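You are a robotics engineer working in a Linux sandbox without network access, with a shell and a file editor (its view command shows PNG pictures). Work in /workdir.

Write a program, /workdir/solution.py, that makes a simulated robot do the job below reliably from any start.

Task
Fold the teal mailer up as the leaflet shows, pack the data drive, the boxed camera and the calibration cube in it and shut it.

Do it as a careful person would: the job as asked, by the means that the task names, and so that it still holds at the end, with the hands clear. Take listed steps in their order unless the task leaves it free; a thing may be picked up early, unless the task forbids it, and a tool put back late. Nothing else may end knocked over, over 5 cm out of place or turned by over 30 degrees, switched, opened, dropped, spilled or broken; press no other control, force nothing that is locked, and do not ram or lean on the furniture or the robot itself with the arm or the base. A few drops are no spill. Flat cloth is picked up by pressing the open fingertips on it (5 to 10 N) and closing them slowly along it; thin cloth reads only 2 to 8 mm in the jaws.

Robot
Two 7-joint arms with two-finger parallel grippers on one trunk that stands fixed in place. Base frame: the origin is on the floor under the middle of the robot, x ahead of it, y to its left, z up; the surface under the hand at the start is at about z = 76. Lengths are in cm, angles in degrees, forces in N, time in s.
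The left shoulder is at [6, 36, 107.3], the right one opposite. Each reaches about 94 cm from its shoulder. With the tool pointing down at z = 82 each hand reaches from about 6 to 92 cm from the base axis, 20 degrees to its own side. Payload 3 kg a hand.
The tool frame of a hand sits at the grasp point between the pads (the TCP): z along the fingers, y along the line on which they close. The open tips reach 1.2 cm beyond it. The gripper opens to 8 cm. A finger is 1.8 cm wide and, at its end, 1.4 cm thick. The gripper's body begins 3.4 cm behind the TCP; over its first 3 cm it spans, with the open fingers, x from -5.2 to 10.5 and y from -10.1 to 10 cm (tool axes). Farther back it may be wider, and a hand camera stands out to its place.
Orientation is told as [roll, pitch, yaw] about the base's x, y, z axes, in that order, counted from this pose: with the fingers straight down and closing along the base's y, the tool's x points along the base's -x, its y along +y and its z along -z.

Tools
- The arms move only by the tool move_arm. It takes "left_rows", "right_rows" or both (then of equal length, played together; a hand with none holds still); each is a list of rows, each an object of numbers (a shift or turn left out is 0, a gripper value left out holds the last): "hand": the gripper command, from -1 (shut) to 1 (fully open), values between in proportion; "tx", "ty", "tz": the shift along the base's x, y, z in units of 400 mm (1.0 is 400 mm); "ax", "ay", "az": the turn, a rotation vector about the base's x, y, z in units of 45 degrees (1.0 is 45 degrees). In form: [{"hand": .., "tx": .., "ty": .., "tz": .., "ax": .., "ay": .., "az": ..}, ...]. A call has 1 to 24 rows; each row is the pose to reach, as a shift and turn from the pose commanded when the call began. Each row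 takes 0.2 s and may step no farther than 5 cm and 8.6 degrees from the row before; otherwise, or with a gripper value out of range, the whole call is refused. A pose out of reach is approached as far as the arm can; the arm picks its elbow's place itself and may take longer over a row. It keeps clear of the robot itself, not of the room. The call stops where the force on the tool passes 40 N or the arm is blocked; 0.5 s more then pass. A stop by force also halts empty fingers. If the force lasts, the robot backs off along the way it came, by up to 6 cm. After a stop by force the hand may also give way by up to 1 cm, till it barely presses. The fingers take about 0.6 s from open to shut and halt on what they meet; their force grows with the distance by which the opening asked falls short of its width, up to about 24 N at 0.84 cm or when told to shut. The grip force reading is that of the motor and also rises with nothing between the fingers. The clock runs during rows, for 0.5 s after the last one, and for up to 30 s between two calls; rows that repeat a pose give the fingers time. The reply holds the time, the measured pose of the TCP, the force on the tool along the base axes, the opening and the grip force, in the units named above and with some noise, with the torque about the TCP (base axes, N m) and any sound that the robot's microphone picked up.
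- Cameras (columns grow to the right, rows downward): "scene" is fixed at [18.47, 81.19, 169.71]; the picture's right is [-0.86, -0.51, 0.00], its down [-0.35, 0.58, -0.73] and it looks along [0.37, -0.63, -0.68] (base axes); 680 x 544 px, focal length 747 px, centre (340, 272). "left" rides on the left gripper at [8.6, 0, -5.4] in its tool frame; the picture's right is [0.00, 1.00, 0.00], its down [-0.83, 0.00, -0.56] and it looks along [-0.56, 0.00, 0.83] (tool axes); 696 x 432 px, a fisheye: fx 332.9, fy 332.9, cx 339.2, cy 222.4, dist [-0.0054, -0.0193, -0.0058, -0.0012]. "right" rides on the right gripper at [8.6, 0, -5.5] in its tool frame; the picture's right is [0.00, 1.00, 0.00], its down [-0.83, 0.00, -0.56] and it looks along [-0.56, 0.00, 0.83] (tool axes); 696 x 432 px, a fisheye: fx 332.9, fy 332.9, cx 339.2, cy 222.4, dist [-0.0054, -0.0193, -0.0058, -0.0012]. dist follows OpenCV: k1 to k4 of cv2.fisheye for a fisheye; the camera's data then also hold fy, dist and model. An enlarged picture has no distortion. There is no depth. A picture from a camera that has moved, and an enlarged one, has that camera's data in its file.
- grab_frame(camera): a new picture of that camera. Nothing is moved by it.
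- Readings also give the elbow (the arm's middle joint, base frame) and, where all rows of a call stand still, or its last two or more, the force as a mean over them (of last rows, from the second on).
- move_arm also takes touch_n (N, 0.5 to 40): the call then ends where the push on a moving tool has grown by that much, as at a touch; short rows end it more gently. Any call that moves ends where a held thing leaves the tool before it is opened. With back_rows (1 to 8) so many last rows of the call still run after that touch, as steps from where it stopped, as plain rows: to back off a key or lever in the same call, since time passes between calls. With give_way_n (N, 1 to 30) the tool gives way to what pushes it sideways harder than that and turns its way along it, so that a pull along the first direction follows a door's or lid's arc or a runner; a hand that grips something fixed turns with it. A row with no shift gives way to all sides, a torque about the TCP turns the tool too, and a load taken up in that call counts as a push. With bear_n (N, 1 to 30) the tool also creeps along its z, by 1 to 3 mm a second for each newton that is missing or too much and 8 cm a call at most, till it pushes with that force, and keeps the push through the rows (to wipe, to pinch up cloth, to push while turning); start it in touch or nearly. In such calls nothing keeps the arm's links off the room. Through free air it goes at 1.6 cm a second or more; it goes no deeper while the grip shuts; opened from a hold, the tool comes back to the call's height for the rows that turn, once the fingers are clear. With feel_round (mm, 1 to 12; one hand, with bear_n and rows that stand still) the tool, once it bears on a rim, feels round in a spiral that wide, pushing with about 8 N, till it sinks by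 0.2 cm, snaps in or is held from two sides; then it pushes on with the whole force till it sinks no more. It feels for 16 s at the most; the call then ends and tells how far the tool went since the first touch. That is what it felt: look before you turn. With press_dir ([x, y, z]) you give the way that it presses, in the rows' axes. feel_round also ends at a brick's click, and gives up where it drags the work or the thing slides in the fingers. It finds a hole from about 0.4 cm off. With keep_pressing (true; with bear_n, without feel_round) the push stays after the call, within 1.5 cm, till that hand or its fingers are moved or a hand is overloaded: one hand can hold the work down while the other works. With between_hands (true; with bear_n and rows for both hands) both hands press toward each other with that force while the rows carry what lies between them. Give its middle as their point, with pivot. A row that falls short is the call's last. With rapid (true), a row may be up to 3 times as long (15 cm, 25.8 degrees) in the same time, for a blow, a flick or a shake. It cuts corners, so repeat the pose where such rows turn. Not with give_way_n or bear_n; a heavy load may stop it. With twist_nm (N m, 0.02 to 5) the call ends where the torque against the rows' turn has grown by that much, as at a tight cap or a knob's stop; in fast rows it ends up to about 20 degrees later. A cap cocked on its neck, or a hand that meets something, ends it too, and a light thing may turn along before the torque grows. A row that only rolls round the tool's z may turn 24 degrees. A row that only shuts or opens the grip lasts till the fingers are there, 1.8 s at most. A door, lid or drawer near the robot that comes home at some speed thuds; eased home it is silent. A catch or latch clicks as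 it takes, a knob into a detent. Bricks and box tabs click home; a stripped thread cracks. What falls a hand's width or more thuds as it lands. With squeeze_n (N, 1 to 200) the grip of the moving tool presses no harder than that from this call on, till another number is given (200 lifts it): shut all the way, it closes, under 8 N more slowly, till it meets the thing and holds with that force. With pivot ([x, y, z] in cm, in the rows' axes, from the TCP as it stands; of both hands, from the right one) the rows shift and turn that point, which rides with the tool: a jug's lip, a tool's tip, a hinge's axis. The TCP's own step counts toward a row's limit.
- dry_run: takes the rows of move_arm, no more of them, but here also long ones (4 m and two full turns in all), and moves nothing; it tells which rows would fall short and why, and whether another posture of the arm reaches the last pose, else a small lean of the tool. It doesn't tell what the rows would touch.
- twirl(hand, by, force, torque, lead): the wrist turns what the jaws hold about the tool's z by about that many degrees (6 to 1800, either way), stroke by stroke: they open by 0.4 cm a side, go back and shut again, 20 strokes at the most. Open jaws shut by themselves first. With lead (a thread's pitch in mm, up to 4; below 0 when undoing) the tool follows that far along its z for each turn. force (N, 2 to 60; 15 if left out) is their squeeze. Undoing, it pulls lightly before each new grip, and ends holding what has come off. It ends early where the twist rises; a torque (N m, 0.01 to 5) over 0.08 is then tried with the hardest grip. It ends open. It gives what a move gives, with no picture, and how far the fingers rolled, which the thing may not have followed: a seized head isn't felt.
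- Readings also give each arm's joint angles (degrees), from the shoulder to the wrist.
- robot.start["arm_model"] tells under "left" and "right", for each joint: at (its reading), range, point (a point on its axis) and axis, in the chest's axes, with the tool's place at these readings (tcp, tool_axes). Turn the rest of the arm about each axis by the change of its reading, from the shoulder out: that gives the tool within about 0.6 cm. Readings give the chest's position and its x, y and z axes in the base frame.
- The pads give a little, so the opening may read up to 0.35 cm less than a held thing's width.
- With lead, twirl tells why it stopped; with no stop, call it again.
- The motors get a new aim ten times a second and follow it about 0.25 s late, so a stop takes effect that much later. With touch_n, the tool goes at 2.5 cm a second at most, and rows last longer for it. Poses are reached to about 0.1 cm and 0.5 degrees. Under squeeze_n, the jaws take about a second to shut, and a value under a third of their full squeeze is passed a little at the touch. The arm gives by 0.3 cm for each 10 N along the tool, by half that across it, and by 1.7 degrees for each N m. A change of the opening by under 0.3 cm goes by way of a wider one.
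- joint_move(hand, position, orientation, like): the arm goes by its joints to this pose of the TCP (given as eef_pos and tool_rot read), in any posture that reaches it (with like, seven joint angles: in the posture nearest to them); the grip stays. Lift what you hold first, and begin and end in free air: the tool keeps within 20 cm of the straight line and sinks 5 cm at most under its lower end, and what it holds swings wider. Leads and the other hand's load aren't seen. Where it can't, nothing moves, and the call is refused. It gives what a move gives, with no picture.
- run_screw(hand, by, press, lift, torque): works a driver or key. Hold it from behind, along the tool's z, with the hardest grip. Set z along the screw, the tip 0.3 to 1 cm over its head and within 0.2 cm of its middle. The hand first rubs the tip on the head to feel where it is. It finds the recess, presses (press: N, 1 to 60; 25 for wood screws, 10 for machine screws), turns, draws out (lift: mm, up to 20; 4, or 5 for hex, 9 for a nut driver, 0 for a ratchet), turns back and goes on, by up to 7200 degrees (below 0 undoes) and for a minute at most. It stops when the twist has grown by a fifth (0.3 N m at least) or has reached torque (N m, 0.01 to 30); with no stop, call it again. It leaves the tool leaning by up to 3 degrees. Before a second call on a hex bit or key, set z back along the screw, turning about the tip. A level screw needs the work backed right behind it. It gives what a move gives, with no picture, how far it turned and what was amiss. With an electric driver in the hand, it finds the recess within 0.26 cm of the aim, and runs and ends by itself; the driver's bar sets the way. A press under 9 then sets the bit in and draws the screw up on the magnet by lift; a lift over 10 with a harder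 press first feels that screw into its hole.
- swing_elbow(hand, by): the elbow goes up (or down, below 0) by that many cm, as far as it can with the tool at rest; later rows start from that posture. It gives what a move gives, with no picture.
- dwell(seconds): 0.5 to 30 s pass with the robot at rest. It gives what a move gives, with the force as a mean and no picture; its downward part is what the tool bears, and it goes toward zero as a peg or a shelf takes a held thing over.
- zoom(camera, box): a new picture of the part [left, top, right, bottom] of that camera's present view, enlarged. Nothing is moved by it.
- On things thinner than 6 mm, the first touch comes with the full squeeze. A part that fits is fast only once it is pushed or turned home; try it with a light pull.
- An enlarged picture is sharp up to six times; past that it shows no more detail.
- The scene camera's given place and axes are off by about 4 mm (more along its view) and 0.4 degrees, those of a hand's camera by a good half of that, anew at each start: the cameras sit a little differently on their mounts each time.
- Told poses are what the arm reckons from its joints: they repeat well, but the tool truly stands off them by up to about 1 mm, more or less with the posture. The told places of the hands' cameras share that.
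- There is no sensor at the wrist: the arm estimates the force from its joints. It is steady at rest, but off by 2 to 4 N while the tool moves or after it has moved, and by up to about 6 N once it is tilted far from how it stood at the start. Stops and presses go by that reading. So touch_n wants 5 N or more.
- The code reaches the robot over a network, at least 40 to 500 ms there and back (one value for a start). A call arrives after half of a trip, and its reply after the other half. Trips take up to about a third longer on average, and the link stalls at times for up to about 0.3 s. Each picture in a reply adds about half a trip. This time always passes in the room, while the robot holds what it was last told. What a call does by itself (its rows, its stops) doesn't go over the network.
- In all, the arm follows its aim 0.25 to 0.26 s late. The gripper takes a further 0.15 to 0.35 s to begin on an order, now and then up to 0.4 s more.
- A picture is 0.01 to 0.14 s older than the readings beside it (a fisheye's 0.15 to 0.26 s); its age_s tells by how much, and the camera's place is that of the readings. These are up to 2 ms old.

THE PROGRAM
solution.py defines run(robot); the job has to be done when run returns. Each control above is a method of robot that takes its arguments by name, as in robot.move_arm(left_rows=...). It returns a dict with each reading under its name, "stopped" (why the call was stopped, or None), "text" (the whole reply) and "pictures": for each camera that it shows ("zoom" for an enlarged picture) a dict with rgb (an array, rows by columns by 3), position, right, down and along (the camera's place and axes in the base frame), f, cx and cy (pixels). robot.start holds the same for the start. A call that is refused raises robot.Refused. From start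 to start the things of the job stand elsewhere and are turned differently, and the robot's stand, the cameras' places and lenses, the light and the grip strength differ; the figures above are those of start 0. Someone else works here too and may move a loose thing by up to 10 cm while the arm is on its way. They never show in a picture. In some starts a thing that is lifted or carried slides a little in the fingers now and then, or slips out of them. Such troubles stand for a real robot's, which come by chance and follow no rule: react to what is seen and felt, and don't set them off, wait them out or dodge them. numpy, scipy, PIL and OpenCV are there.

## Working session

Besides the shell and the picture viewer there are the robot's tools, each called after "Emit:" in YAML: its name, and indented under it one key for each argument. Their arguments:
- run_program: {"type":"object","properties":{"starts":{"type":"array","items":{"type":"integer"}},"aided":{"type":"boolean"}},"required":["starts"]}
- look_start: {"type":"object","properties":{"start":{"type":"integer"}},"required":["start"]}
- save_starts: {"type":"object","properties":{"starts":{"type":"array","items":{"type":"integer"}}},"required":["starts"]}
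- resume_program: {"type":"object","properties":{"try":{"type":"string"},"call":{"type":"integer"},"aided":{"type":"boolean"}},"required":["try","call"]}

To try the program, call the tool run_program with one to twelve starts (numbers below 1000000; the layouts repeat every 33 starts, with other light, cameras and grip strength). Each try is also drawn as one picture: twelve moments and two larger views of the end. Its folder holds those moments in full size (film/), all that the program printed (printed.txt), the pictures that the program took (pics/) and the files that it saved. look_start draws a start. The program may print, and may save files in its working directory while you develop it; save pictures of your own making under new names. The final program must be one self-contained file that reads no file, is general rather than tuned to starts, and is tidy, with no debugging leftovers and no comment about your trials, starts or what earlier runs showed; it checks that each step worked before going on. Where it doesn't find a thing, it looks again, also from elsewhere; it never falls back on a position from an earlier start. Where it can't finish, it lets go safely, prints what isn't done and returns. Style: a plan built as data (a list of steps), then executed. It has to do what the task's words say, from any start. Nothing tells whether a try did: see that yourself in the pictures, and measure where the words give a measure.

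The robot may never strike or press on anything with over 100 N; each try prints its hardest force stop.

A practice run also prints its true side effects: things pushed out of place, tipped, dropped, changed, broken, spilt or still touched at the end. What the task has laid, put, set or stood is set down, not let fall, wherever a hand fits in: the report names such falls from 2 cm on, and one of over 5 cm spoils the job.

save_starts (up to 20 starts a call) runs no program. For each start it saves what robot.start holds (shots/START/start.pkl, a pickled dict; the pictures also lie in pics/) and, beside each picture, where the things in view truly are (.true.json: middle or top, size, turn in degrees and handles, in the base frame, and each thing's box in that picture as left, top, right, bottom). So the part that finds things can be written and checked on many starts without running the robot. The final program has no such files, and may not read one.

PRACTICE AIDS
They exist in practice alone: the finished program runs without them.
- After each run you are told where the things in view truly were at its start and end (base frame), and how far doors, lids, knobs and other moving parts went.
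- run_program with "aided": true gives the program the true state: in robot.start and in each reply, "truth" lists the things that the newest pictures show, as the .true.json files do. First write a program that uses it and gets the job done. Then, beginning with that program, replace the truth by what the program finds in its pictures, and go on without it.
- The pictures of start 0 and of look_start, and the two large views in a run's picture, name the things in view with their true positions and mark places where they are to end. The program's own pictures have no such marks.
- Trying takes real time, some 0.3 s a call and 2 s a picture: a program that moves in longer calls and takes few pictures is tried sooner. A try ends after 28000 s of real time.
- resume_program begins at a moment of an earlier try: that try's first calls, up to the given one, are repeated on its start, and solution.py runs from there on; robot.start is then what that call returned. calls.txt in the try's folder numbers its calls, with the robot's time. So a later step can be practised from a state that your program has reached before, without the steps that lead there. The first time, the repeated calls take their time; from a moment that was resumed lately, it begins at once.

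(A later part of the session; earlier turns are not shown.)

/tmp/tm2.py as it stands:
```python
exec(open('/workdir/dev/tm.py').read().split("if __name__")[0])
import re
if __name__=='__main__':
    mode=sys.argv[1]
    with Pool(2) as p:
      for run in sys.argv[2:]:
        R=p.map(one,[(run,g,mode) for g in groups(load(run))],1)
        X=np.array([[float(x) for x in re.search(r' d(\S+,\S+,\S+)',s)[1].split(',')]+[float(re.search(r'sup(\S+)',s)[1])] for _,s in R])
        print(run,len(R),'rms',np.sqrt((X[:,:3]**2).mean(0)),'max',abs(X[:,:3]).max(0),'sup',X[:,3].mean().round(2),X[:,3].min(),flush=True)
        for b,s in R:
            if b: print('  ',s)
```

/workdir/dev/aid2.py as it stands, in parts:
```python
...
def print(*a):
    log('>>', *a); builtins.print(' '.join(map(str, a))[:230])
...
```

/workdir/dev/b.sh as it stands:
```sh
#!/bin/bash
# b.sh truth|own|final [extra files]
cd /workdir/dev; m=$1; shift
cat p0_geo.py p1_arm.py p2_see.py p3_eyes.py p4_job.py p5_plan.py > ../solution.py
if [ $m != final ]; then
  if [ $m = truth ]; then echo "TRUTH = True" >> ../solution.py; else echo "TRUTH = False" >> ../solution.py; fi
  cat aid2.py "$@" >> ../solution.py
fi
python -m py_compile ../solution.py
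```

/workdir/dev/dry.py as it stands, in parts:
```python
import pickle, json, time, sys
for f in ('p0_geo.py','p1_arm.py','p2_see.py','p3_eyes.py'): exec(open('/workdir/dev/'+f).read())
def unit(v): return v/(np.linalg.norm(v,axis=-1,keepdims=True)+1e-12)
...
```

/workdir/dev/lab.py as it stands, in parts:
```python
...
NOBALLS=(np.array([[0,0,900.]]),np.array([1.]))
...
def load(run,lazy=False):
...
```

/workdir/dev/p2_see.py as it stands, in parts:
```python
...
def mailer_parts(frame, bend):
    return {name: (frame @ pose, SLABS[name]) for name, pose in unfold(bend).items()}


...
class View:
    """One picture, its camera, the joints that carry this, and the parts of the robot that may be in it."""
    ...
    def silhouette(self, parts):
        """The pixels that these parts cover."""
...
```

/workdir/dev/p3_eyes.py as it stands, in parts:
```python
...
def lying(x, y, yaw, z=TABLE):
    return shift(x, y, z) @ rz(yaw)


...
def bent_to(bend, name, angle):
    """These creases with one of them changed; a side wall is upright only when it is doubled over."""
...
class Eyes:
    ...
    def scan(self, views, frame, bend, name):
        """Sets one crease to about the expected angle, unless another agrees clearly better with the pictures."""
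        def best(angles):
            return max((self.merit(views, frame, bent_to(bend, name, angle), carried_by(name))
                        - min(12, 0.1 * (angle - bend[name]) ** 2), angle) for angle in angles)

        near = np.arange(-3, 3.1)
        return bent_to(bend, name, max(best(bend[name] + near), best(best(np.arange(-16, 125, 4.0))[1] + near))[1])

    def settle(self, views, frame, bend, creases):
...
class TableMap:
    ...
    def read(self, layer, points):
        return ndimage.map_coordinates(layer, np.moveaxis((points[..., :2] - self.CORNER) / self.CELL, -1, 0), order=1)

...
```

Emit:
save_starts:
  starts: [99,100,101,102,103,104,105,106,107,108,109,110,111,112,113,114,115,116,117,118]

```text
shots/99: start.pkl, pics/000_scene.true.json, pics/000_right.true.json, pics/000_left.true.json
shots/100: start.pkl, pics/000_scene.true.json, pics/000_right.true.json, pics/000_left.true.json
shots/101: start.pkl, pics/000_scene.true.json, pics/000_right.true.json, pics/000_left.true.json
shots/102: start.pkl, pics/000_scene.true.json, pics/000_right.true.json, pics/000_left.true.json
shots/103: start.pkl, pics/000_scene.true.json, pics/000_right.true.json, pics/000_left.true.json
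shots/104: start.pkl, pics/000_scene.true.json, pics/000_right.true.json, pics/000_left.true.json
shots/105: start.pkl, pics/000_scene.true.json, pics/000_right.true.json, pics/000_left.true.json
shots/106: start.pkl, pics/000_scene.true.json, pics/000_right.true.json, pics/000_left.true.json
shots/107: start.pkl, pics/000_scene.true.json, pics/000_right.true.json, pics/000_left.true.json
shots/108: start.pkl, pics/000_scene.true.json, pics/000_right.true.json, pics/000_left.true.json
shots/109: start.pkl, pics/000_scene.true.json, pics/000_right.true.json, pics/000_left.true.json
shots/110: start.pkl, pics/000_scene.true.json, pics/000_right.true.json, pics/000_left.true.json
shots/111: start.pkl, pics/000_scene.true.json, pics/000_right.true.json, pics/000_left.true.json
shots/112: start.pkl, pics/000_scene.true.json, pics/000_right.true.json, pics/000_left.true.json
shots/113: start.pkl, pics/000_scene.true.json, pics/000_right.true.json, pics/000_left.true.json
shots/114: start.pkl, pics/000_scene.true.json, pics/000_right.true.json, pics/000_left.true.json
shots/115: start.pkl, pics/000_scene.true.json, pics/000_right.true.json, pics/000_left.true.json
shots/116: start.pkl, pics/000_scene.true.json, pics/000_right.true.json, pics/000_left.true.json
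shots/117: start.pkl, pics/000_scene.true.json, pics/000_right.true.json, pics/000_left.true.json
shots/118: start.pkl, pics/000_scene.true.json, pics/000_right.true.json, pics/000_left.true.json
```

```bash
cd /workdir/dev; OMP_NUM_THREADS=1 timeout 560 python /tmp/tm2.py moved 074_start88 074_start59 067_start45 2>&1 | tail -20; OMP_NUM_THREADS=1 timeout 300 python /tmp/tm2.py stale 074_start88 074_start22 2>&1 | tail; ls ../shots | tr '\n' ' '
```

```text
074_start88 15 rms [0.07 0.07 0.29] max [0.14 0.1  0.5 ] sup 0.79 0.73
   start88 [20] fold the left back ear d-0.07,0.10,0.3 F83+22.1 B75+1.6 Lid1-1.9 Lbe94-0.7 sup0.73 0.8s <<<
074_start59 20 rms [0.12 0.05 0.18] max [0.24 0.11 0.4 ] sup 0.79 0.71
   start59 [63, 64] shut the lid with the  d-0.08,-0.02,-0.0 F88+1.0 B91+0.4 Lid90-2.3 T89-4.2 Lw91-9.9 sup0.91 4.2s <<<
067_start45 21 rms [0.06 0.1  0.24] max [0.19 0.27 0.6 ] sup 0.86 0.8
074_start88 15 rms [0.07 0.07 0.3 ] max [0.14 0.11 0.5 ] sup 0.8 0.75
074_start22 22 rms [0.06 0.05 0.17] max [0.12 0.12 0.4 ] sup 0.83 0.77
   start22 [11] stand the back wall up d-0.09,0.01,0.1 F84-0.1 B88-1.7 Lid2+2.4 Lbe0-12.3 sup0.78 0.7s <<<
   start22 [69, 70] shut the lid with the  d-0.01,0.03,0.3 F88+1.4 B91+0.5 Lid91+31.9 T88-50.9 sup0.92 1.7s <<<
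0 1 10 100 101 102 103 104 105 106 107 108 109 11 110 111 112 113 114 115 116 117 118 12 13 14 15 16 17 18 19 2 3 4 5 6 7 8 9 99 
```

Emit:
save_starts:
  starts: [132,133,134,135,136,137,138,139,140,141,142,143,144,145,146,147,148,149,150,151]

```text
shots/132: start.pkl, pics/000_scene.true.json, pics/000_right.true.json, pics/000_left.true.json
shots/133: start.pkl, pics/000_scene.true.json, pics/000_right.true.json, pics/000_left.true.json
shots/134: start.pkl, pics/000_scene.true.json, pics/000_right.true.json, pics/000_left.true.json
shots/135: start.pkl, pics/000_scene.true.json, pics/000_right.true.json, pics/000_left.true.json
shots/136: start.pkl, pics/000_scene.true.json, pics/000_right.true.json, pics/000_left.true.json
shots/137: start.pkl, pics/000_scene.true.json, pics/000_right.true.json, pics/000_left.true.json
shots/138: start.pkl, pics/000_scene.true.json, pics/000_right.true.json, pics/000_left.true.json
shots/139: start.pkl, pics/000_scene.true.json, pics/000_right.true.json, pics/000_left.true.json
shots/140: start.pkl, pics/000_scene.true.json, pics/000_right.true.json, pics/000_left.true.json
shots/141: start.pkl, pics/000_scene.true.json, pics/000_right.true.json, pics/000_left.true.json
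shots/142: start.pkl, pics/000_scene.true.json, pics/000_right.true.json, pics/000_left.true.json
shots/143: start.pkl, pics/000_scene.true.json, pics/000_right.true.json, pics/000_left.true.json
shots/144: start.pkl, pics/000_scene.true.json, pics/000_right.true.json, pics/000_left.true.json
shots/145: start.pkl, pics/000_scene.true.json, pics/000_right.true.json, pics/000_left.true.json
shots/146: start.pkl, pics/000_scene.true.json, pics/000_right.true.json, pics/000_left.true.json
shots/147: start.pkl, pics/000_scene.true.json, pics/000_right.true.json, pics/000_left.true.json
shots/148: start.pkl, pics/000_scene.true.json, pics/000_right.true.json, pics/000_left.true.json
shots/149: start.pkl, pics/000_scene.true.json, pics/000_right.true.json, pics/000_left.true.json
shots/150: start.pkl, pics/000_scene.true.json, pics/000_right.true.json, pics/000_left.true.json
shots/151: start.pkl, pics/000_scene.true.json, pics/000_right.true.json, pics/000_left.true.json
```

```bash
cd /workdir/dev; cat > /tmp/col.py <<'E'
exec(open('/workdir/dev/lab.py').read())
rows=[]
for d in sorted(glob.glob('/workdir/shots/*')):
    S=pickle.load(open(d+'/start.pkl','rb'))
    T=[t for c in ('scene','left','right') for t in (lambda j:j['things'] if isinstance(j,dict) else j)(json.load(open(d+f'/pics/000_{c}.true.json')))]
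    m=[t for t in T if t['name']=='teal mailer'][0]; F=lying(*m['centre'][:2],m['yaw']+90)
    for c in ('left','right'):
        v=View(S['pictures'][c],NOBALLS,1); sil=v.silhouette(mailer_parts(F,{}))>0
        if c=='left' or 1:
            inner=ndimage.binary_erosion(sil,iterations=8)&(v.cool>0.05)
            w=(v.cool<-0.08)&(v.blue<-0.25)&(v.rgb[...,0]>60); w=ndimage.binary_erosion(w,iterations=4)
            if w.sum()<5000: continue
            t=[*np.percentile(v.cool[inner],[5,50]),*np.percentile(v.blue[inner],[50,95]),v.teal[inner].mean()] if inner.sum()>2000 else [np.nan]*5
            rows.append((d.split('/')[-1]+c[0],*t,*np.percentile(v.cool[w],[3,50,97]),*np.percentile(v.blue[w],[50,97]),v.wood[w].mean(),np.median(v.rgb[...,0][w]),(v.rgb[...,0][w]>250).mean()))
X=np.array([r[1:] for r in rows]); print(len(X))
for k,n in enumerate('tcool5 tcool50 tblue50 tblue95 teal wcool3 wcool50 wcool97 wblue50 wblue97 wood red clip'.split()):
    o=np.argsort(X[:,k]); o=o[~np.isnan(X[o,k])]; print(n,np.nanpercentile(X[:,k],[0,2,10,50,90,98,100]),rows[o[0]][0],rows[o[-1]][0])
E
python /tmp/col.py
```

```text
120
tcool5 [0.12 0.2  0.39 0.54 0.6  0.63 0.66] 6r 1l
tcool50 [0.54 0.56 0.58 0.63 0.69 0.71 0.73] 99l 1l
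tblue50 [-0.08 -0.07 -0.05 -0.01  0.03  0.05  0.07] 117r 151l
tblue95 [-0.07 -0.06 -0.04 -0.    0.04  0.07  0.08] 8r 151l
teal [0.92 0.94 0.96 0.99 1.   1.   1.  ] 6r 105l
wcool3 [-0.48 -0.47 -0.43 -0.38 -0.35 -0.31 -0.29] 8r 151l
wcool50 [-0.43 -0.42 -0.4  -0.36 -0.32 -0.28 -0.27] 106r 148r
wcool97 [-0.4  -0.38 -0.36 -0.32 -0.28 -0.24 -0.2 ] 106r 99l
wblue50 [-0.9  -0.88 -0.83 -0.76 -0.7  -0.66 -0.63] 8r 2r
wblue97 [-0.66 -0.63 -0.6  -0.54 -0.48 -0.45 -0.42] 108l 2r
wood [0.97 0.97 0.98 0.99 0.99 1.   1.  ] 1r 118l
red [145.4  159.82 173.51 197.4  225.67 253.89 254.65] 116l 111r
clip [0.   0.   0.   0.   0.04 0.71 0.92] 1r 99l
```

```bash
cd /workdir/dev; sed -n '/^class Job/,$p' p4_job.py
```

```text
class Job(Packing):
    """From the packed box to the shut one."""

    def lid_axes(self, lid):
        """Origin in the middle of the lid's crease, w along the lid, u out of its back."""
        back = self.bend["back"]
        return shift(*apply(unfold({"back": back})["back"], (LID_U, 0, CARD / 2))) @ ry(90 - back - lid)

    def tuck_axes(self, lid, tuck):
        return self.lid_axes(lid) @ shift(0, 0, TUCK_U - LID_U) @ ry(-tuck)

    def tuck_grip(self, side):
        """The pose, in the tuck's axes, that pinches it as near to its middle as the arm reaches."""
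        tuck = self.frame @ self.tuck_axes(self.bend["lid"], self.bend["tuck"])
        for lean, v in ((15, 0), (15, 2.5), (20, 4), (27, 5)):
            grip = put(along_u(side, lean), (0, side * v, 2.4))
            if self.arms.links[side].spare(tuck @ grip) > 2.5:
                break
        return grip

    def wing(self, s):
        """With the other hand holding the lid by its tuck, folds a wing far inward."""
        self.unhold()
        lid = self.lid_axes(self.bend["lid"])
        grip = self.tuck_axes(self.bend["lid"], self.bend["tuck"]) @ self.tuck_grip(-s)

        def at(angle):
            r = np.interp(angle, (0, 80, 100, 125), (3.4, 3.8, 3.2, 3.7))
            ahead = r * sin(angle) - 0.15 * cos(angle)
            gap = min(4.5, ahead + 0.15 + np.interp(angle, (110, 140), (2.0, 0.0))) if angle > 100 else 4.5
            y = np.interp(angle, (82, 98), (gap / 2 + FINGER, gap / 2))
            point = (-ahead, s * (WING_V + r * cos(angle) + 0.15 * sin(angle)), 6.3)
            return lid @ put(along_u(s, 70), point, (-HALF_PAD, -s * y, TIP)), gap

        first = min(self.bend["wing", s], 60) - 20
        start, stroke = at(first)[0], [at(angle) for angle in sweep(first, 158, 6)]
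        way = [self.aside(s), (put(along_u(s, 40), (6, s * 22, 17)), 4.5), shift(0, s * 6, 0) @ start]
        self.go(s, self.aside(s))
        self.prepare(-s, grip @ shift(0, 0, -7), grip)
        self.go(-s, (grip @ shift(0, 0, -7), 4.0))
        self.glance(-s)
        self.go(-s, grip)
        self.pinch(-s)
        self.prepare(s, *way, *stroke[::4])
        self.go(s, *way)
        self.go(s, start, step=2)
        self.go(s, *stroke)
        self.arms.wait(3)
        self.go(s, *[at(angle) for angle in sweep(158, 100, 7)], shift(0, s * 7, 1) @ at(100)[0],
                put(along_u(s, 40), (4, s * 23, 18)), self.aside(s))
        self.arms.jaws(-s, 4)
        self.go(-s, grip @ shift(0, 0, -7))
        self.bend["wing", s] = 91

    def hold_box(self, s):
        """Has this hand bear down on the side wall on its side."""
        if self.holder != s:
            self.unhold()
            spot = put(along_u(s, 40), (0, s * 9.5, 6.15))
            way = [self.aside(s), (shift(0, s * 6, 6) @ spot, 7.0)]
            self.prepare(s, *way, spot)
            self.go(s, *way)
            self.glance(s)
            self.go(s, shift(0, 0, 0.9) @ spot)
            self.touch_down(s, 2.1)
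            self.holder = s
            self.arms.bear(s, 22)

    def tuck(self):
        """Bends the tuck, so that a finger can later turn it under the lid."""
        s = RIGHT
        self.hold_box(-s)
        lid, tuck, grip = self.bend["lid"], self.bend["tuck"], self.tuck_grip(s)

        def at(k):
            return self.tuck_axes(lid - k * lid, tuck + k * (78 - tuck)) @ grip

        away, stroke = shift(0, 0, -5), [at(k) for k in sweep(0, 1, 0.05)]
        self.prepare(s, at(0) @ away, at(0), *stroke[3::4])
        self.go(s, (at(0) @ away, 4.0))
        self.go(s, at(0), step=2)
        self.pinch(s)
        self.go(s, *stroke)
        self.arms.wait(4)
        self.go(s, *[at(k) for k in sweep(1, 0.5, 0.05)])
        self.arms.jaws(s, 4)
        self.go(s, at(0.5) @ away, step=2)
        self.bend["tuck"] = 39

    def shut(self):
        """One finger lowers the lid while the other turns the tuck in behind the front wall."""
        s = RIGHT if self.arms.links[RIGHT].spare(self.frame @ put(along_u(RIGHT), (5, 0, 24))) > 1.5 else LEFT
        self.hold_box(-s)
        gap, attitude = 5.15, along_u(s, 0, -9)

        def lid(angle):
            return shift(5.55, 0, 5.96) @ ry(-angle)

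        def on_tuck(angle, bent, r=3.5):
            outer = FINGER * np.interp(angle + bent, (90, 108), (1, 0))
            point = apply(lid(angle) @ shift(0, 0, TUCK_U - LID_U) @ ry(-bent), (0.15, 0, r + outer * 0.6))
            return put(attitude, point, (0, -s * (gap / 2 + outer), TIP))

        def on_both(angle, bent):
            return min((on_tuck(angle, bent, r) for r in np.arange(1, 4.6, 0.02)),
                       key=lambda pose: abs(apply(inv(lid(angle)) @ pose, (0, s * gap / 2, TIP))[0] - 0.15))

        def on_lid(angle):
            return put(attitude, apply(lid(angle), (0.15, 0, 6.0)), (0, s * 3.5, TIP)), 7.0

        def through(pose, *states):
            return [pose(*(a + k * (b - a))) for a, b in zip(np.array(states), np.array(states[1:]))
                    for k in sweep(0, 1, 4 / max(4, abs(b - a).max()))]

        angle, bent = self.bend["back"] + self.bend["lid"] - 90, self.bend["tuck"]
        first = on_tuck(angle - 8, bent)
        strokes = [through(on_tuck, (angle - 8, bent), (angle + 2, bent), (30, bent + 16), (50, bent + 20), (55, 80)),
                   through(on_both, (55, 85), (55, 112), (62, 112), (72, 104)),
                   [on_lid(72)] * 3 + [on_lid(angle) for angle in sweep(72, 93, 2)]]
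        self.prepare(s, shift(0, 0, 5) @ first, first, *sum(strokes, [])[::4])
        self.go(s, (shift(0, 0, 5) @ first, gap), first)
        for stroke in strokes:
            self.go(s, *stroke)
        self.arms.wait(3)
        self.arms.rise(s, 8)
        self.go(s, self.aside(s))
        self.unhold()
        self.bend.update(back=91, lid=91, tuck=88)

    def is_shut(self):
        """Whether the lid was last seen lying level on the walls."""
        return abs(self.bend["back"] + self.bend["lid"] - 181) < 6
```

```bash
cd /workdir/dev; python - <<'E'
s=open('p3_eyes.py').read()
a='''        near = np.arange(-3, 3.1)
        return bent_to(bend, name, max(best(bend[name] + near), best(best(np.arange(-16, 125, 4.0))[1] + near))[1])
'''
b='''        near, wide = np.arange(-3, 3.1), np.arange(-16, 96 if name == "lid" else 125, 4.0)
        return bent_to(bend, name, max(best(bend[name] + near), best(best(wide)[1] + near))[1])
'''
assert a in s; open('p3_eyes.py','w').write(s.replace(a,b))
E
./b.sh own; grep -n "mounts\|hinges" dry.py aid2.py | cut -c1-120; OMP_NUM_THREADS=1 timeout 300 python /tmp/tm2.py stale 074_start22 2>&1 | tail -4
```

```text
aid2.py:87:        v.record = dict(n=AID.n, step=AID.step, by=fr, side=side, camera={k: x for k, x in v.picture.items() 
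074_start22 22 rms [0.06 0.05 0.17] max [0.12 0.12 0.4 ] sup 0.83 0.77
   start22 [11] stand the back wall up d-0.09,0.01,0.1 F84-0.1 B88-1.7 Lid2+2.4 Lbe0-12.3 sup0.78 0.8s <<<
   start22 [69, 70] shut the lid with the  d-0.01,0.03,0.3 F88+1.4 B91+0.5 Lid91+3.9 T88+38.5 sup0.93 1.6s <<<
```

Emit:
run_program:
  starts: [60,88,99,111,116,148,151]
  aided: true

```text
start 60: the program ran to its end; ended at 855 s after 348 calls; force stops 0; side effects: none; picture: runs/077_start60/film.png
truly, at the start (base frame, cm): teal mailer middle [52.3, 6.0, 76.1], turned -109.0 degrees; data drive middle [52.9, -28.5, 77.3], turned 118.0 degrees; teal mailer inside top [52.7, 5.9, 76.3], turned -109.0 degrees; boxed camera middle [46.5, -32.5, 77.7], turned 125.0 degrees; calibration cube middle [58.8, -24.7, 77.8], turned 134.0 degrees; post tray middle [52.9, -28.5, 76.6], turned 122.0 degrees; teal mailer left back ear middle [64.1, 14.1, 76.1], turned to 0.0 degrees (shut 90.0, open 0.0); teal mailer left wall top middle [57.5, 20.6, 76.1], turned to 0.0 degrees (shut 90.0, open 0.0); teal mailer left inner wall middle [58.6, 23.6, 76.1], turned to 0.0 degrees (shut 90.0, open 0.0); teal mailer left outer wall middle [56.4, 17.6, 76.1], turned to -0.0 degrees (shut 90.0, open 0.0); toy eggplant middle [72.2, -34.7, 77.6], turned -81.0 degrees; teal mailer right inner wall middle [46.1, -11.6, 76.1], turned to 0.0 degrees (shut 90.0, open 0.0); teal mailer left lid wing middle [71.8, 10.1, 76.1], turned to 0.0 degrees (shut 90.0, open 0.0); mailer leaflet middle [89.9, 10.8, 89.3], turned -86.0 degrees; teal mailer right wall top middle [47.2, -8.6, 76.1], turned to 0.0 degrees (shut 90.0, open 0.0); teal mailer back wall middle [60.4, 3.2, 76.1], turned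 to -0.0 degrees (shut 90.0, open 0.0)
truly, at the end (base frame, cm): teal mailer right wall top middle [51.7, -0.2, 82.0], turned to 85.2 degrees (shut 90.0, open 0.0); teal mailer left wall top middle [51.9, 17.8, 82.0], turned to 84.5 degrees (shut 90.0, open 0.0); teal mailer lid middle [51.8, 8.8, 81.7], turned to 90.8 degrees (shut 90.0, open 0.0); teal mailer right lid wing middle [51.7, 0.7, 79.6], turned to 91.9 degrees (shut 90.0, open 0.0); teal mailer left lid wing middle [51.9, 16.9, 79.6], turned to 92.2 degrees (shut 90.0, open 0.0); teal mailer right inner wall middle [51.7, 0.2, 79.2], turned to 94.0 degrees (shut 90.0, open 0.0); teal mailer right outer wall middle [51.7, -0.6, 79.1], turned to 89.5 degrees (shut 90.0, open 0.0); teal mailer left inner wall middle [51.9, 17.4, 79.2], turned to 94.7 degrees (shut 90.0, open 0.0); teal mailer left outer wall middle [52.0, 18.1, 79.1], turned to 89.6 degrees (shut 90.0, open 0.0); teal mailer back wall middle [57.4, 8.7, 79.1], turned to 91.3 degrees (shut 90.0, open 0.0); teal mailer tuck flap middle [46.4, 8.9, 79.0], turned to 88.8 degrees (shut 90.0, open 0.0); teal mailer front wall middle [46.1, 8.9, 79.0], turned to 88.2 degrees (shut 90.0, open 0.0)
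truly, parts that move: teal mailer left back ear turns from 90 (shut) to 0 (open) degrees: 0 at the start, -13.2 to 160.1 on the way, 89.5 at the end; teal mailer left wall top turns from 90 (shut) to 0 (open) degrees: 0 at the start, -0.4 to 84.6 on the way, 84.5 at the end; teal mailer left inner wall turns from 90 (shut) to 0 (open) degrees: 0 at the start, 0 to 105.3 on the way, 94.7 at the end; teal mailer left outer wall turns from 90 (shut) to 0 (open) degrees: -0 at the start, -0 to 90.6 on the way, 89.6 at the end; teal mailer right inner wall turns from 90 (shut) to 0 (open) degrees: 0 at the start, 0 to 106.4 on the way, 94 at the end; teal mailer left lid wing turns from 90 (shut) to 0 (open) degrees: 0 at the start, 0 to 159.5 on the way, 92.2 at the end; teal mailer right wall top turns from 90 (shut) to 0 (open) degrees: 0 at the start, -0.4 to 85.3 on the way, 85.2 at the end; teal mailer back wall turns from 90 (shut) to 0 (open) degrees: -0 at the start, -0 to 147.9 on the way, 91.3 at the end
The mailer is folded, packed and shut.

start 88: the program ran to its end; ended at 780 s after 375 calls; force stops 0; side effects: none; picture: runs/077_start88/film.png
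truly, at the start (base frame, cm): teal mailer middle [45.3, 26.3, 76.1], turned -105.0 degrees; data drive middle [58.6, -3.6, 77.3], turned -89.0 degrees; teal mailer inside top [45.7, 26.2, 76.3], turned -105.0 degrees; boxed camera middle [66.1, -3.0, 77.7], turned -82.0 degrees; calibration cube middle [51.6, -4.2, 77.8], turned -73.0 degrees; teal mailer back wall middle [53.6, 24.0, 76.1], turned to -0.0 degrees (shut 90.0, open 0.0); teal mailer left back ear middle [56.5, 35.1, 76.1], turned to 0.0 degrees (shut 90.0, open 0.0); teal mailer left outer wall middle [48.6, 38.1, 76.1], turned to -0.0 degrees (shut 90.0, open 0.0); teal mailer left wall top middle [49.5, 41.2, 76.1], turned to 0.0 degrees (shut 90.0, open 0.0); teal mailer lid middle [61.7, 21.8, 76.1], turned to -0.0 degrees (shut 90.0, open 0.0); teal mailer left lid wing middle [64.5, 31.7, 76.1], turned to 0.0 degrees (shut 90.0, open 0.0); teal mailer front wall middle [37.1, 28.6, 76.1], turned to 0.0 degrees (shut 90.0, open 0.0); teal mailer right inner wall middle [40.4, 8.3, 76.1], turned to 0.0 degrees (shut 90.0, open 0.0); teal mailer left front ear middle [40.3, 39.6, 76.1], turned to -0.0 degrees (shut 90.0, open 0.0); teal mailer left inner wall middle [50.3, 44.3, 76.1], turned to 0.0 degrees (shut 90.0, open 0.0); teal mailer right back ear middle [50.4, 13.0, 76.1], turned to 0.0 degrees (shut 90.0, open 0.0)
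truly, at the end (base frame, cm): teal mailer middle [52.6, 26.4, 76.1], turned -91.0 degrees; data drive middle [52.9, 23.5, 77.2], turned 179.0 degrees; teal mailer inside top [53.0, 26.4, 76.3], turned -91.0 degrees; boxed camera middle [66.6, -3.0, 77.7], turned -81.0 degrees; calibration cube middle [51.7, -4.2, 77.8], turned -73.0 degrees; teal mailer tuck flap middle [59.4, 26.3, 95.4], turned to 0.8 degrees (shut 90.0, open 0.0); teal mailer left lid wing middle [59.1, 36.6, 87.5], turned to 0.8 degrees (shut 90.0, open 0.0); teal mailer right lid wing middle [58.7, 16.0, 87.5], turned to 0.0 degrees (shut 90.0, open 0.0); teal mailer lid middle [58.9, 26.3, 87.4], turned to 0.6 degrees (shut 90.0, open 0.0); teal mailer left wall top middle [52.7, 35.5, 82.0], turned to 88.9 degrees (shut 90.0, open 0.0); teal mailer right wall top middle [52.4, 17.4, 82.0], turned to 84.1 degrees (shut 90.0, open 0.0); teal mailer left back ear middle [56.1, 35.4, 79.1], turned to 89.5 degrees (shut 90.0, open 0.0); teal mailer right back ear middle [55.7, 17.4, 79.1], turned to 89.5 degrees (shut 90.0, open 0.0); teal mailer left outer wall middle [52.8, 35.8, 79.1], turned to 89.5 degrees (shut 90.0, open 0.0); teal mailer left inner wall middle [52.7, 35.1, 79.1], turned to 90.4 degrees (shut 90.0, open 0.0); teal mailer right inner wall middle [52.4, 17.8, 79.2], turned to 95.2 degrees (shut 90.0, open 0.0)
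truly, parts that move: teal mailer back wall turns from 90 (shut) to 0 (open) degrees: -0 at the start, -0 to 148 on the way, 86 at the end; teal mailer left back ear turns from 90 (shut) to 0 (open) degrees: 0 at the start, -13.2 to 160.5 on the way, 89.5 at the end; teal mailer left outer wall turns from 90 (shut) to 0 (open) degrees: -0 at the start, -0 to 90.6 on the way, 89.5 at the end; teal mailer left wall top turns from 90 (shut) to 0 (open) degrees: 0 at the start, -0.5 to 88.9 on the way, 88.9 at the end; teal mailer lid turns from 90 (shut) to 0 (open) degrees: -0 at the start, -0.4 to 13.1 on the way, 0.6 at the end; teal mailer left lid wing turns from 90 (shut) to 0 (open) degrees: 0 at the start, 0 to 0.9 on the way, 0.8 at the end; teal mailer front wall turns from 90 (shut) to 0 (open) degrees: 0 at the start, 0 to 145.7 on the way, 88 at the end; teal mailer right inner wall turns from 90 (shut) to 0 (open) degrees: 0 at the start, 0 to 105.8 on the way, 95.2 at the end
pack the boxed camera: the boxed camera has slid too far in the jaws
pack the boxed camera: the boxed camera has slid too far in the jaws
pack the boxed camera: the boxed camera has slid too far in the jaws
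pack the boxed camera: the boxed camera has slid too far in the jaws
pack the boxed camera: the boxed camera has slid too far in the jaws
pack the boxed camera: the boxed camera has slid too far in the jaws
Not done: pack the boxed camera; pack the calibration cube; fold the left wing in; fold the right wing in; bend the tuck; shut the lid with the tuck inside

start 99: the program ran to its end; ended at 721 s after 351 calls; force stops 0; side effects: none; picture: runs/077_start99/film.png
truly, at the start (base frame, cm): teal mailer middle [54.8, 1.2, 76.1], turned -105.0 degrees; data drive middle [54.7, -36.3, 77.3], turned -25.0 degrees; teal mailer inside top [55.1, 1.1, 76.3], turned -105.0 degrees; boxed camera middle [57.4, -29.3, 77.7], turned -18.0 degrees; calibration cube middle [52.2, -42.8, 77.8], turned -9.0 degrees; teal mailer front wall middle [46.5, 3.5, 76.1], turned to 0.0 degrees (shut 90.0, open 0.0); post tray middle [54.7, -36.3, 76.6], turned -21.0 degrees; teal mailer left front ear middle [49.7, 14.5, 76.1], turned to -0.0 degrees (shut 90.0, open 0.0); teal mailer right front ear middle [43.6, -7.6, 76.1], turned to -0.0 degrees (shut 90.0, open 0.0); teal mailer left outer wall middle [58.0, 13.0, 76.1], turned to -0.0 degrees (shut 90.0, open 0.0); teal mailer right outer wall middle [51.5, -10.6, 76.1], turned to -0.0 degrees (shut 90.0, open 0.0); teal mailer left wall top middle [58.9, 16.1, 76.1], turned to 0.0 degrees (shut 90.0, open 0.0); teal mailer right wall top middle [50.6, -13.7, 76.1], turned to 0.0 degrees (shut 90.0, open 0.0); teal mailer back wall middle [63.0, -1.1, 76.1], turned to -0.0 degrees (shut 90.0, open 0.0); teal mailer left inner wall middle [59.7, 19.2, 76.1], turned to 0.0 degrees (shut 90.0, open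 0.0); teal mailer right inner wall middle [49.8, -16.8, 76.1], turned to 0.0 degrees (shut 90.0, open 0.0)
truly, at the end (base frame, cm): teal mailer right wall top middle [53.5, -0.4, 82.0], turned to 83.3 degrees (shut 90.0, open 0.0); teal mailer left wall top middle [53.9, 17.7, 82.0], turned to 85.1 degrees (shut 90.0, open 0.0); teal mailer lid middle [53.7, 8.7, 81.7], turned to 90.8 degrees (shut 90.0, open 0.0); teal mailer right lid wing middle [53.5, 0.5, 79.6], turned to 91.6 degrees (shut 90.0, open 0.0); teal mailer left lid wing middle [53.9, 16.8, 79.6], turned to 91.2 degrees (shut 90.0, open 0.0); teal mailer right inner wall middle [53.5, 0.0, 79.2], turned to 95.9 degrees (shut 90.0, open 0.0); teal mailer right outer wall middle [53.4, -0.7, 79.1], turned to 89.6 degrees (shut 90.0, open 0.0); teal mailer left inner wall middle [53.9, 17.3, 79.2], turned to 94.1 degrees (shut 90.0, open 0.0); teal mailer left outer wall middle [53.9, 18.0, 79.1], turned to 89.6 degrees (shut 90.0, open 0.0); teal mailer back wall middle [59.3, 8.5, 79.1], turned to 91.3 degrees (shut 90.0, open 0.0); teal mailer front wall middle [47.9, 8.8, 79.0], turned to 88.4 degrees (shut 90.0, open 0.0)
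truly, parts that move: teal mailer front wall turns from 90 (shut) to 0 (open) degrees: 0 at the start, 0 to 142.6 on the way, 88.4 at the end; teal mailer left front ear turns from 90 (shut) to 0 (open) degrees: -0 at the start, -13.1 to 159.9 on the way, 89.8 at the end; teal mailer right front ear turns from 90 (shut) to 0 (open) degrees: -0 at the start, -13.1 to 161 on the way, 89.5 at the end; teal mailer left outer wall turns from 90 (shut) to 0 (open) degrees: -0 at the start, -0 to 90.5 on the way, 89.6 at the end; teal mailer right outer wall turns from 90 (shut) to 0 (open) degrees: -0 at the start, -0.1 to 90.5 on the way, 89.6 at the end; teal mailer left wall top turns from 90 (shut) to 0 (open) degrees: 0 at the start, -0.4 to 85.4 on the way, 85.1 at the end; teal mailer right wall top turns from 90 (shut) to 0 (open) degrees: 0 at the start, -0.4 to 83.3 on the way, 83.3 at the end; teal mailer back wall turns from 90 (shut) to 0 (open) degrees: -0 at the start, -0 to 148 on the way, 91.3 at the end
The mailer is folded, packed and shut.

start 111: the program ran to its end; ended at 930 s after 489 calls; force stops 0; side effects: none; picture: runs/077_start111/film.png
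truly, at the start (base frame, cm): teal mailer middle [66.5, 30.2, 76.1], turned -86.0 degrees; data drive middle [76.9, -2.7, 77.3], turned 85.0 degrees; teal mailer inside top [66.9, 30.2, 76.3], turned -86.0 degrees; boxed camera middle [69.4, -2.7, 77.7], turned 92.0 degrees; calibration cube middle [83.9, -2.8, 77.8], turned 101.0 degrees; post tray middle [76.9, -2.7, 76.6], turned 89.0 degrees; teal mailer left front ear middle [57.3, 41.0, 76.1], turned to -0.0 degrees (shut 90.0, open 0.0); teal mailer front wall middle [58.0, 29.6, 76.1], turned to 0.0 degrees (shut 90.0, open 0.0); teal mailer right inner wall middle [67.9, 11.6, 76.1], turned to 0.0 degrees (shut 90.0, open 0.0); teal mailer left outer wall middle [65.6, 42.4, 76.1], turned to -0.0 degrees (shut 90.0, open 0.0); teal mailer left wall top middle [65.4, 45.6, 76.1], turned to 0.0 degrees (shut 90.0, open 0.0); teal mailer right front ear middle [59.0, 18.1, 76.1], turned to -0.0 degrees (shut 90.0, open 0.0); teal mailer left inner wall middle [65.2, 48.8, 76.1], turned to 0.0 degrees (shut 90.0, open 0.0); teal mailer right wall top middle [67.6, 14.7, 76.1], turned to 0.0 degrees (shut 90.0, open 0.0); toy eggplant middle [87.2, -19.7, 77.6], turned -81.0 degrees; teal mailer left back ear middle [74.1, 42.3, 76.1], turned to 0.0 degrees (shut 90.0, open 0.0)
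truly, at the end (base frame, cm): teal mailer left wall top middle [55.6, 31.0, 82.0], turned to 80.4 degrees (shut 90.0, open 0.0); teal mailer right wall top middle [55.3, 12.9, 82.0], turned to 81.1 degrees (shut 90.0, open 0.0); teal mailer lid middle [55.5, 21.9, 81.8], turned to 90.4 degrees (shut 90.0, open 0.0); teal mailer left lid wing middle [55.6, 30.1, 79.7], turned to 89.7 degrees (shut 90.0, open 0.0); teal mailer right lid wing middle [55.3, 13.8, 79.7], turned to 91.3 degrees (shut 90.0, open 0.0); teal mailer left inner wall middle [55.6, 30.6, 79.2], turned to 98.8 degrees (shut 90.0, open 0.0); teal mailer right inner wall middle [55.3, 13.3, 79.2], turned to 98.1 degrees (shut 90.0, open 0.0); teal mailer left outer wall middle [55.6, 31.3, 79.1], turned to 89.6 degrees (shut 90.0, open 0.0); teal mailer right outer wall middle [55.3, 12.6, 79.1], turned to 89.6 degrees (shut 90.0, open 0.0); teal mailer back wall middle [61.0, 21.8, 79.1], turned to 91.3 degrees (shut 90.0, open 0.0); teal mailer tuck flap middle [50.1, 22.0, 79.1], turned to 89.1 degrees (shut 90.0, open 0.0); teal mailer front wall middle [49.8, 22.0, 79.0], turned to 88.7 degrees (shut 90.0, open 0.0); post tray middle [76.9, -2.7, 76.6], turned 89.0 degrees
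truly, parts that move: teal mailer left front ear turns from 90 (shut) to 0 (open) degrees: -0 at the start, -18.7 to 159.8 on the way, 89.5 at the end; teal mailer front wall turns from 90 (shut) to 0 (open) degrees: 0 at the start, 0 to 144.8 on the way, 88.7 at the end; teal mailer right inner wall turns from 90 (shut) to 0 (open) degrees: 0 at the start, 0 to 109.4 on the way, 98.1 at the end; teal mailer left outer wall turns from 90 (shut) to 0 (open) degrees: -0 at the start, -0.3 to 90.6 on the way, 89.6 at the end; teal mailer left wall top turns from 90 (shut) to 0 (open) degrees: 0 at the start, -0.4 to 81.7 on the way, 80.4 at the end; teal mailer right front ear turns from 90 (shut) to 0 (open) degrees: -0 at the start, -18.7 to 160.9 on the way, 89.7 at the end; teal mailer left inner wall turns from 90 (shut) to 0 (open) degrees: 0 at the start, 0 to 111.5 on the way, 98.8 at the end; teal mailer right wall top turns from 90 (shut) to 0 (open) degrees: 0 at the start, -0.5 to 81.7 on the way, 81.1 at the end
The mailer is folded, packed and shut.

start 116: the program ran to its end; ended at 847 s after 360 calls; force stops 0; side effects: none; picture: runs/077_start116/film.png
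truly, at the start (base frame, cm): teal mailer middle [59.3, 4.9, 76.1], turned -72.0 degrees; data drive middle [61.2, -29.9, 77.3], turned 106.0 degrees; teal mailer inside top [59.7, 5.0, 76.3], turned -72.0 degrees; boxed camera middle [54.2, -32.6, 77.7], turned 113.0 degrees; calibration cube middle [67.8, -27.5, 77.8], turned 122.0 degrees; teal mailer left back ear middle [63.8, 18.4, 76.1], turned to 0.0 degrees (shut 90.0, open 0.0); teal mailer left lid wing middle [72.3, 20.0, 76.1], turned to 0.0 degrees (shut 90.0, open 0.0); teal mailer left outer wall middle [55.5, 16.5, 76.1], turned to -0.0 degrees (shut 90.0, open 0.0); teal mailer left wall top middle [54.5, 19.6, 76.1], turned to 0.0 degrees (shut 90.0, open 0.0); teal mailer back wall middle [67.5, 7.5, 76.1], turned to -0.0 degrees (shut 90.0, open 0.0); teal mailer left inner wall middle [53.5, 22.6, 76.1], turned to 0.0 degrees (shut 90.0, open 0.0); teal mailer lid middle [75.4, 10.1, 76.1], turned to -0.0 degrees (shut 90.0, open 0.0); teal mailer left front ear middle [47.7, 13.2, 76.1], turned to -0.0 degrees (shut 90.0, open 0.0); teal mailer tuck flap middle [83.0, 12.6, 76.1], turned to -0.0 degrees (shut 90.0, open 0.0); post tray middle [61.2, -29.9, 76.6], turned 110.0 degrees; teal mailer front wall middle [51.2, 2.2, 76.1], turned to 0.0 degrees (shut 90.0, open 0.0)
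truly, at the end (base frame, cm): teal mailer right wall top middle [53.5, -0.1, 82.0], turned to 83.2 degrees (shut 90.0, open 0.0); teal mailer left wall top middle [53.4, 18.0, 82.0], turned to 87.6 degrees (shut 90.0, open 0.0); teal mailer lid middle [53.4, 8.9, 81.7], turned to 91.1 degrees (shut 90.0, open 0.0); teal mailer right lid wing middle [53.5, 0.8, 79.6], turned to 90.9 degrees (shut 90.0, open 0.0); teal mailer left lid wing middle [53.4, 17.1, 79.6], turned to 92.2 degrees (shut 90.0, open 0.0); teal mailer right inner wall middle [53.5, 0.3, 79.2], turned to 96.0 degrees (shut 90.0, open 0.0); teal mailer right outer wall middle [53.5, -0.4, 79.1], turned to 89.6 degrees (shut 90.0, open 0.0); teal mailer left inner wall middle [53.4, 17.6, 79.1], turned to 91.7 degrees (shut 90.0, open 0.0); teal mailer left outer wall middle [53.4, 18.3, 79.1], turned to 89.5 degrees (shut 90.0, open 0.0); teal mailer back wall middle [59.0, 9.0, 79.1], turned to 91.3 degrees (shut 90.0, open 0.0); teal mailer front wall middle [47.7, 8.9, 79.0], turned to 87.8 degrees (shut 90.0, open 0.0)
truly, parts that move: teal mailer left back ear turns from 90 (shut) to 0 (open) degrees: 0 at the start, -13.2 to 158.5 on the way, 89.9 at the end; teal mailer left lid wing turns from 90 (shut) to 0 (open) degrees: 0 at the start, 0 to 160 on the way, 92.2 at the end; teal mailer left outer wall turns from 90 (shut) to 0 (open) degrees: -0 at the start, -0 to 90.6 on the way, 89.5 at the end; teal mailer left wall top turns from 90 (shut) to 0 (open) degrees: 0 at the start, -0.4 to 87.9 on the way, 87.6 at the end; teal mailer back wall turns from 90 (shut) to 0 (open) degrees: -0 at the start, -0 to 148 on the way, 91.3 at the end; teal mailer left inner wall turns from 90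 (shut) to 0 (open) degrees: 0 at the start, 0 to 109.5 on the way, 91.7 at the end; teal mailer lid turns from 90 (shut) to 0 (open) degrees: -0 at the start, -1.4 to 91.1 on the way, 91.1 at the end; teal mailer left front ear turns from 90 (shut) to 0 (open) degrees: -0 at the start, -14.5 to 161.8 on the way, 89.9 at the end
The mailer is folded, packed and shut.

start 148: the program ran to its end; ended at 761 s after 349 calls; force stops 0; side effects: none; picture: runs/077_start148/film.png
truly, at the start (base frame, cm): teal mailer middle [59.6, 7.4, 76.1], turned -98.0 degrees; data drive middle [61.7, -27.6, 77.3], turned 85.0 degrees; teal mailer inside top [60.0, 7.4, 76.3], turned -98.0 degrees; boxed camera middle [54.2, -27.4, 77.7], turned 92.0 degrees; calibration cube middle [68.7, -27.8, 77.8], turned 101.0 degrees; teal mailer left front ear middle [52.8, 19.9, 76.1], turned to -0.0 degrees (shut 90.0, open 0.0); teal mailer left outer wall middle [61.2, 19.6, 76.1], turned to -0.0 degrees (shut 90.0, open 0.0); teal mailer front wall middle [51.1, 8.6, 76.1], turned to 0.0 degrees (shut 90.0, open 0.0); teal mailer left wall top middle [61.6, 22.8, 76.1], turned to 0.0 degrees (shut 90.0, open 0.0); post tray middle [61.7, -27.6, 76.6], turned 89.0 degrees; teal mailer left inner wall middle [62.1, 25.9, 76.1], turned to 0.0 degrees (shut 90.0, open 0.0); teal mailer left back ear middle [69.4, 17.7, 76.1], turned to 0.0 degrees (shut 90.0, open 0.0); teal mailer back wall middle [68.1, 6.3, 76.1], turned to -0.0 degrees (shut 90.0, open 0.0); teal mailer right front ear middle [49.7, -2.8, 76.1], turned to -0.0 degrees (shut 90.0, open 0.0); teal mailer right outer wall middle [58.0, -4.7, 76.1], turned to -0.0 degrees (shut 90.0, open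 0.0); teal mailer right inner wall middle [57.1, -11.1, 76.1], turned to 0.0 degrees (shut 90.0, open 0.0)
truly, at the end (base frame, cm): teal mailer right wall top middle [53.3, -0.1, 82.0], turned to 83.0 degrees (shut 90.0, open 0.0); teal mailer left wall top middle [53.3, 17.9, 82.0], turned to 88.7 degrees (shut 90.0, open 0.0); teal mailer lid middle [53.3, 8.9, 81.7], turned to 91.1 degrees (shut 90.0, open 0.0); teal mailer right lid wing middle [53.3, 0.8, 79.6], turned to 91.7 degrees (shut 90.0, open 0.0); teal mailer left lid wing middle [53.3, 17.0, 79.6], turned to 92.3 degrees (shut 90.0, open 0.0); teal mailer right inner wall middle [53.3, 0.3, 79.2], turned to 96.2 degrees (shut 90.0, open 0.0); teal mailer right outer wall middle [53.3, -0.4, 79.1], turned to 89.6 degrees (shut 90.0, open 0.0); teal mailer left outer wall middle [53.3, 18.3, 79.1], turned to 89.5 degrees (shut 90.0, open 0.0); teal mailer left inner wall middle [53.3, 17.6, 79.1], turned to 90.6 degrees (shut 90.0, open 0.0); teal mailer back wall middle [58.9, 8.9, 79.1], turned to 91.3 degrees (shut 90.0, open 0.0); teal mailer tuck flap middle [47.9, 8.9, 78.9], turned to 88.4 degrees (shut 90.0, open 0.0); teal mailer front wall middle [47.6, 8.9, 79.0], turned to 88.0 degrees (shut 90.0, open 0.0)
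truly, parts that move: teal mailer left front ear turns from 90 (shut) to 0 (open) degrees: -0 at the start, -20.6 to 160.7 on the way, 89.7 at the end; teal mailer left outer wall turns from 90 (shut) to 0 (open) degrees: -0 at the start, -0 to 90.6 on the way, 89.5 at the end; teal mailer front wall turns from 90 (shut) to 0 (open) degrees: 0 at the start, 0 to 145.5 on the way, 88 at the end; teal mailer left wall top turns from 90 (shut) to 0 (open) degrees: 0 at the start, -0.4 to 88.9 on the way, 88.7 at the end; teal mailer left inner wall turns from 90 (shut) to 0 (open) degrees: 0 at the start, 0 to 105.9 on the way, 90.6 at the end; teal mailer left back ear turns from 90 (shut) to 0 (open) degrees: 0 at the start, -12.7 to 159.5 on the way, 89.5 at the end; teal mailer back wall turns from 90 (shut) to 0 (open) degrees: -0 at the start, -0 to 147.4 on the way, 91.3 at the end; teal mailer right front ear turns from 90 (shut) to 0 (open) degrees: -0 at the start, -20.6 to 160.5 on the way, 89.5 at the end
The mailer is folded, packed and shut.

start 151: the program ran to its end; ended at 810 s after 356 calls; force stops 0; side effects: none; picture: runs/077_start151/film.png
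truly, at the start (base frame, cm): teal mailer middle [51.5, 9.3, 76.1], turned -121.0 degrees; data drive middle [53.1, -32.0, 77.3], turned 22.0 degrees; teal mailer inside top [51.9, 9.1, 76.3], turned -121.0 degrees; boxed camera middle [49.8, -25.3, 77.7], turned 29.0 degrees; calibration cube middle [56.2, -38.3, 77.8], turned 38.0 degrees; post tray middle [53.1, -32.0, 76.6], turned 26.0 degrees; teal mailer left back ear middle [64.6, 15.0, 76.1], turned to 0.0 degrees (shut 90.0, open 0.0); teal mailer back wall middle [58.9, 5.0, 76.1], turned to -0.0 degrees (shut 90.0, open 0.0); teal mailer left outer wall middle [57.8, 19.9, 76.1], turned to -0.0 degrees (shut 90.0, open 0.0); teal mailer left lid wing middle [71.5, 9.6, 76.1], turned to 0.0 degrees (shut 90.0, open 0.0); teal mailer left wall top middle [59.4, 22.7, 76.1], turned to 0.0 degrees (shut 90.0, open 0.0); teal mailer lid middle [66.1, 0.7, 76.1], turned to -0.0 degrees (shut 90.0, open 0.0); teal mailer left inner wall middle [61.0, 25.4, 76.1], turned to 0.0 degrees (shut 90.0, open 0.0); toy eggplant middle [72.2, -39.7, 77.6], turned -81.0 degrees; teal mailer left front ear middle [50.1, 23.5, 76.1], turned to -0.0 degrees (shut 90.0, open 0.0); teal mailer front wall middle [44.2, 13.7, 76.1], turned to 0.0 degrees (shut 90.0, open 0.0)
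truly, at the end (base frame, cm): teal mailer right wall top middle [51.6, 0.1, 82.0], turned to 83.4 degrees (shut 90.0, open 0.0); teal mailer left wall top middle [51.6, 18.1, 82.0], turned to 83.8 degrees (shut 90.0, open 0.0); teal mailer lid middle [51.6, 9.1, 81.7], turned to 91.1 degrees (shut 90.0, open 0.0); teal mailer right lid wing middle [51.6, 0.9, 79.6], turned to 91.1 degrees (shut 90.0, open 0.0); teal mailer left lid wing middle [51.6, 17.2, 79.6], turned to 92.0 degrees (shut 90.0, open 0.0); teal mailer right inner wall middle [51.6, 0.5, 79.2], turned to 95.8 degrees (shut 90.0, open 0.0); teal mailer right outer wall middle [51.6, -0.3, 79.1], turned to 89.5 degrees (shut 90.0, open 0.0); teal mailer left inner wall middle [51.6, 17.7, 79.2], turned to 95.4 degrees (shut 90.0, open 0.0); teal mailer left outer wall middle [51.6, 18.4, 79.1], turned to 89.6 degrees (shut 90.0, open 0.0); teal mailer back wall middle [57.2, 9.1, 79.1], turned to 91.3 degrees (shut 90.0, open 0.0); teal mailer tuck flap middle [46.2, 9.1, 78.9], turned to 88.4 degrees (shut 90.0, open 0.0); teal mailer front wall middle [45.8, 9.1, 79.0], turned to 88.0 degrees (shut 90.0, open 0.0)
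truly, parts that move: teal mailer left back ear turns from 90 (shut) to 0 (open) degrees: 0 at the start, -12.6 to 157.7 on the way, 89.7 at the end; teal mailer back wall turns from 90 (shut) to 0 (open) degrees: -0 at the start, -0 to 147.3 on the way, 91.3 at the end; teal mailer left outer wall turns from 90 (shut) to 0 (open) degrees: -0 at the start, -0 to 90.6 on the way, 89.6 at the end; teal mailer left lid wing turns from 90 (shut) to 0 (open) degrees: 0 at the start, 0 to 159.6 on the way, 92 at the end; teal mailer left wall top turns from 90 (shut) to 0 (open) degrees: 0 at the start, -0.4 to 83.8 on the way, 83.8 at the end; teal mailer lid turns from 90 (shut) to 0 (open) degrees: -0 at the start, -2.8 to 91.1 on the way, 91.1 at the end; teal mailer left inner wall turns from 90 (shut) to 0 (open) degrees: 0 at the start, 0 to 107.9 on the way, 95.4 at the end; teal mailer left front ear turns from 90 (shut) to 0 (open) degrees: -0 at the start, -23.2 to 160.8 on the way, 89.5 at the end
The mailer is folded, packed and shut.
```

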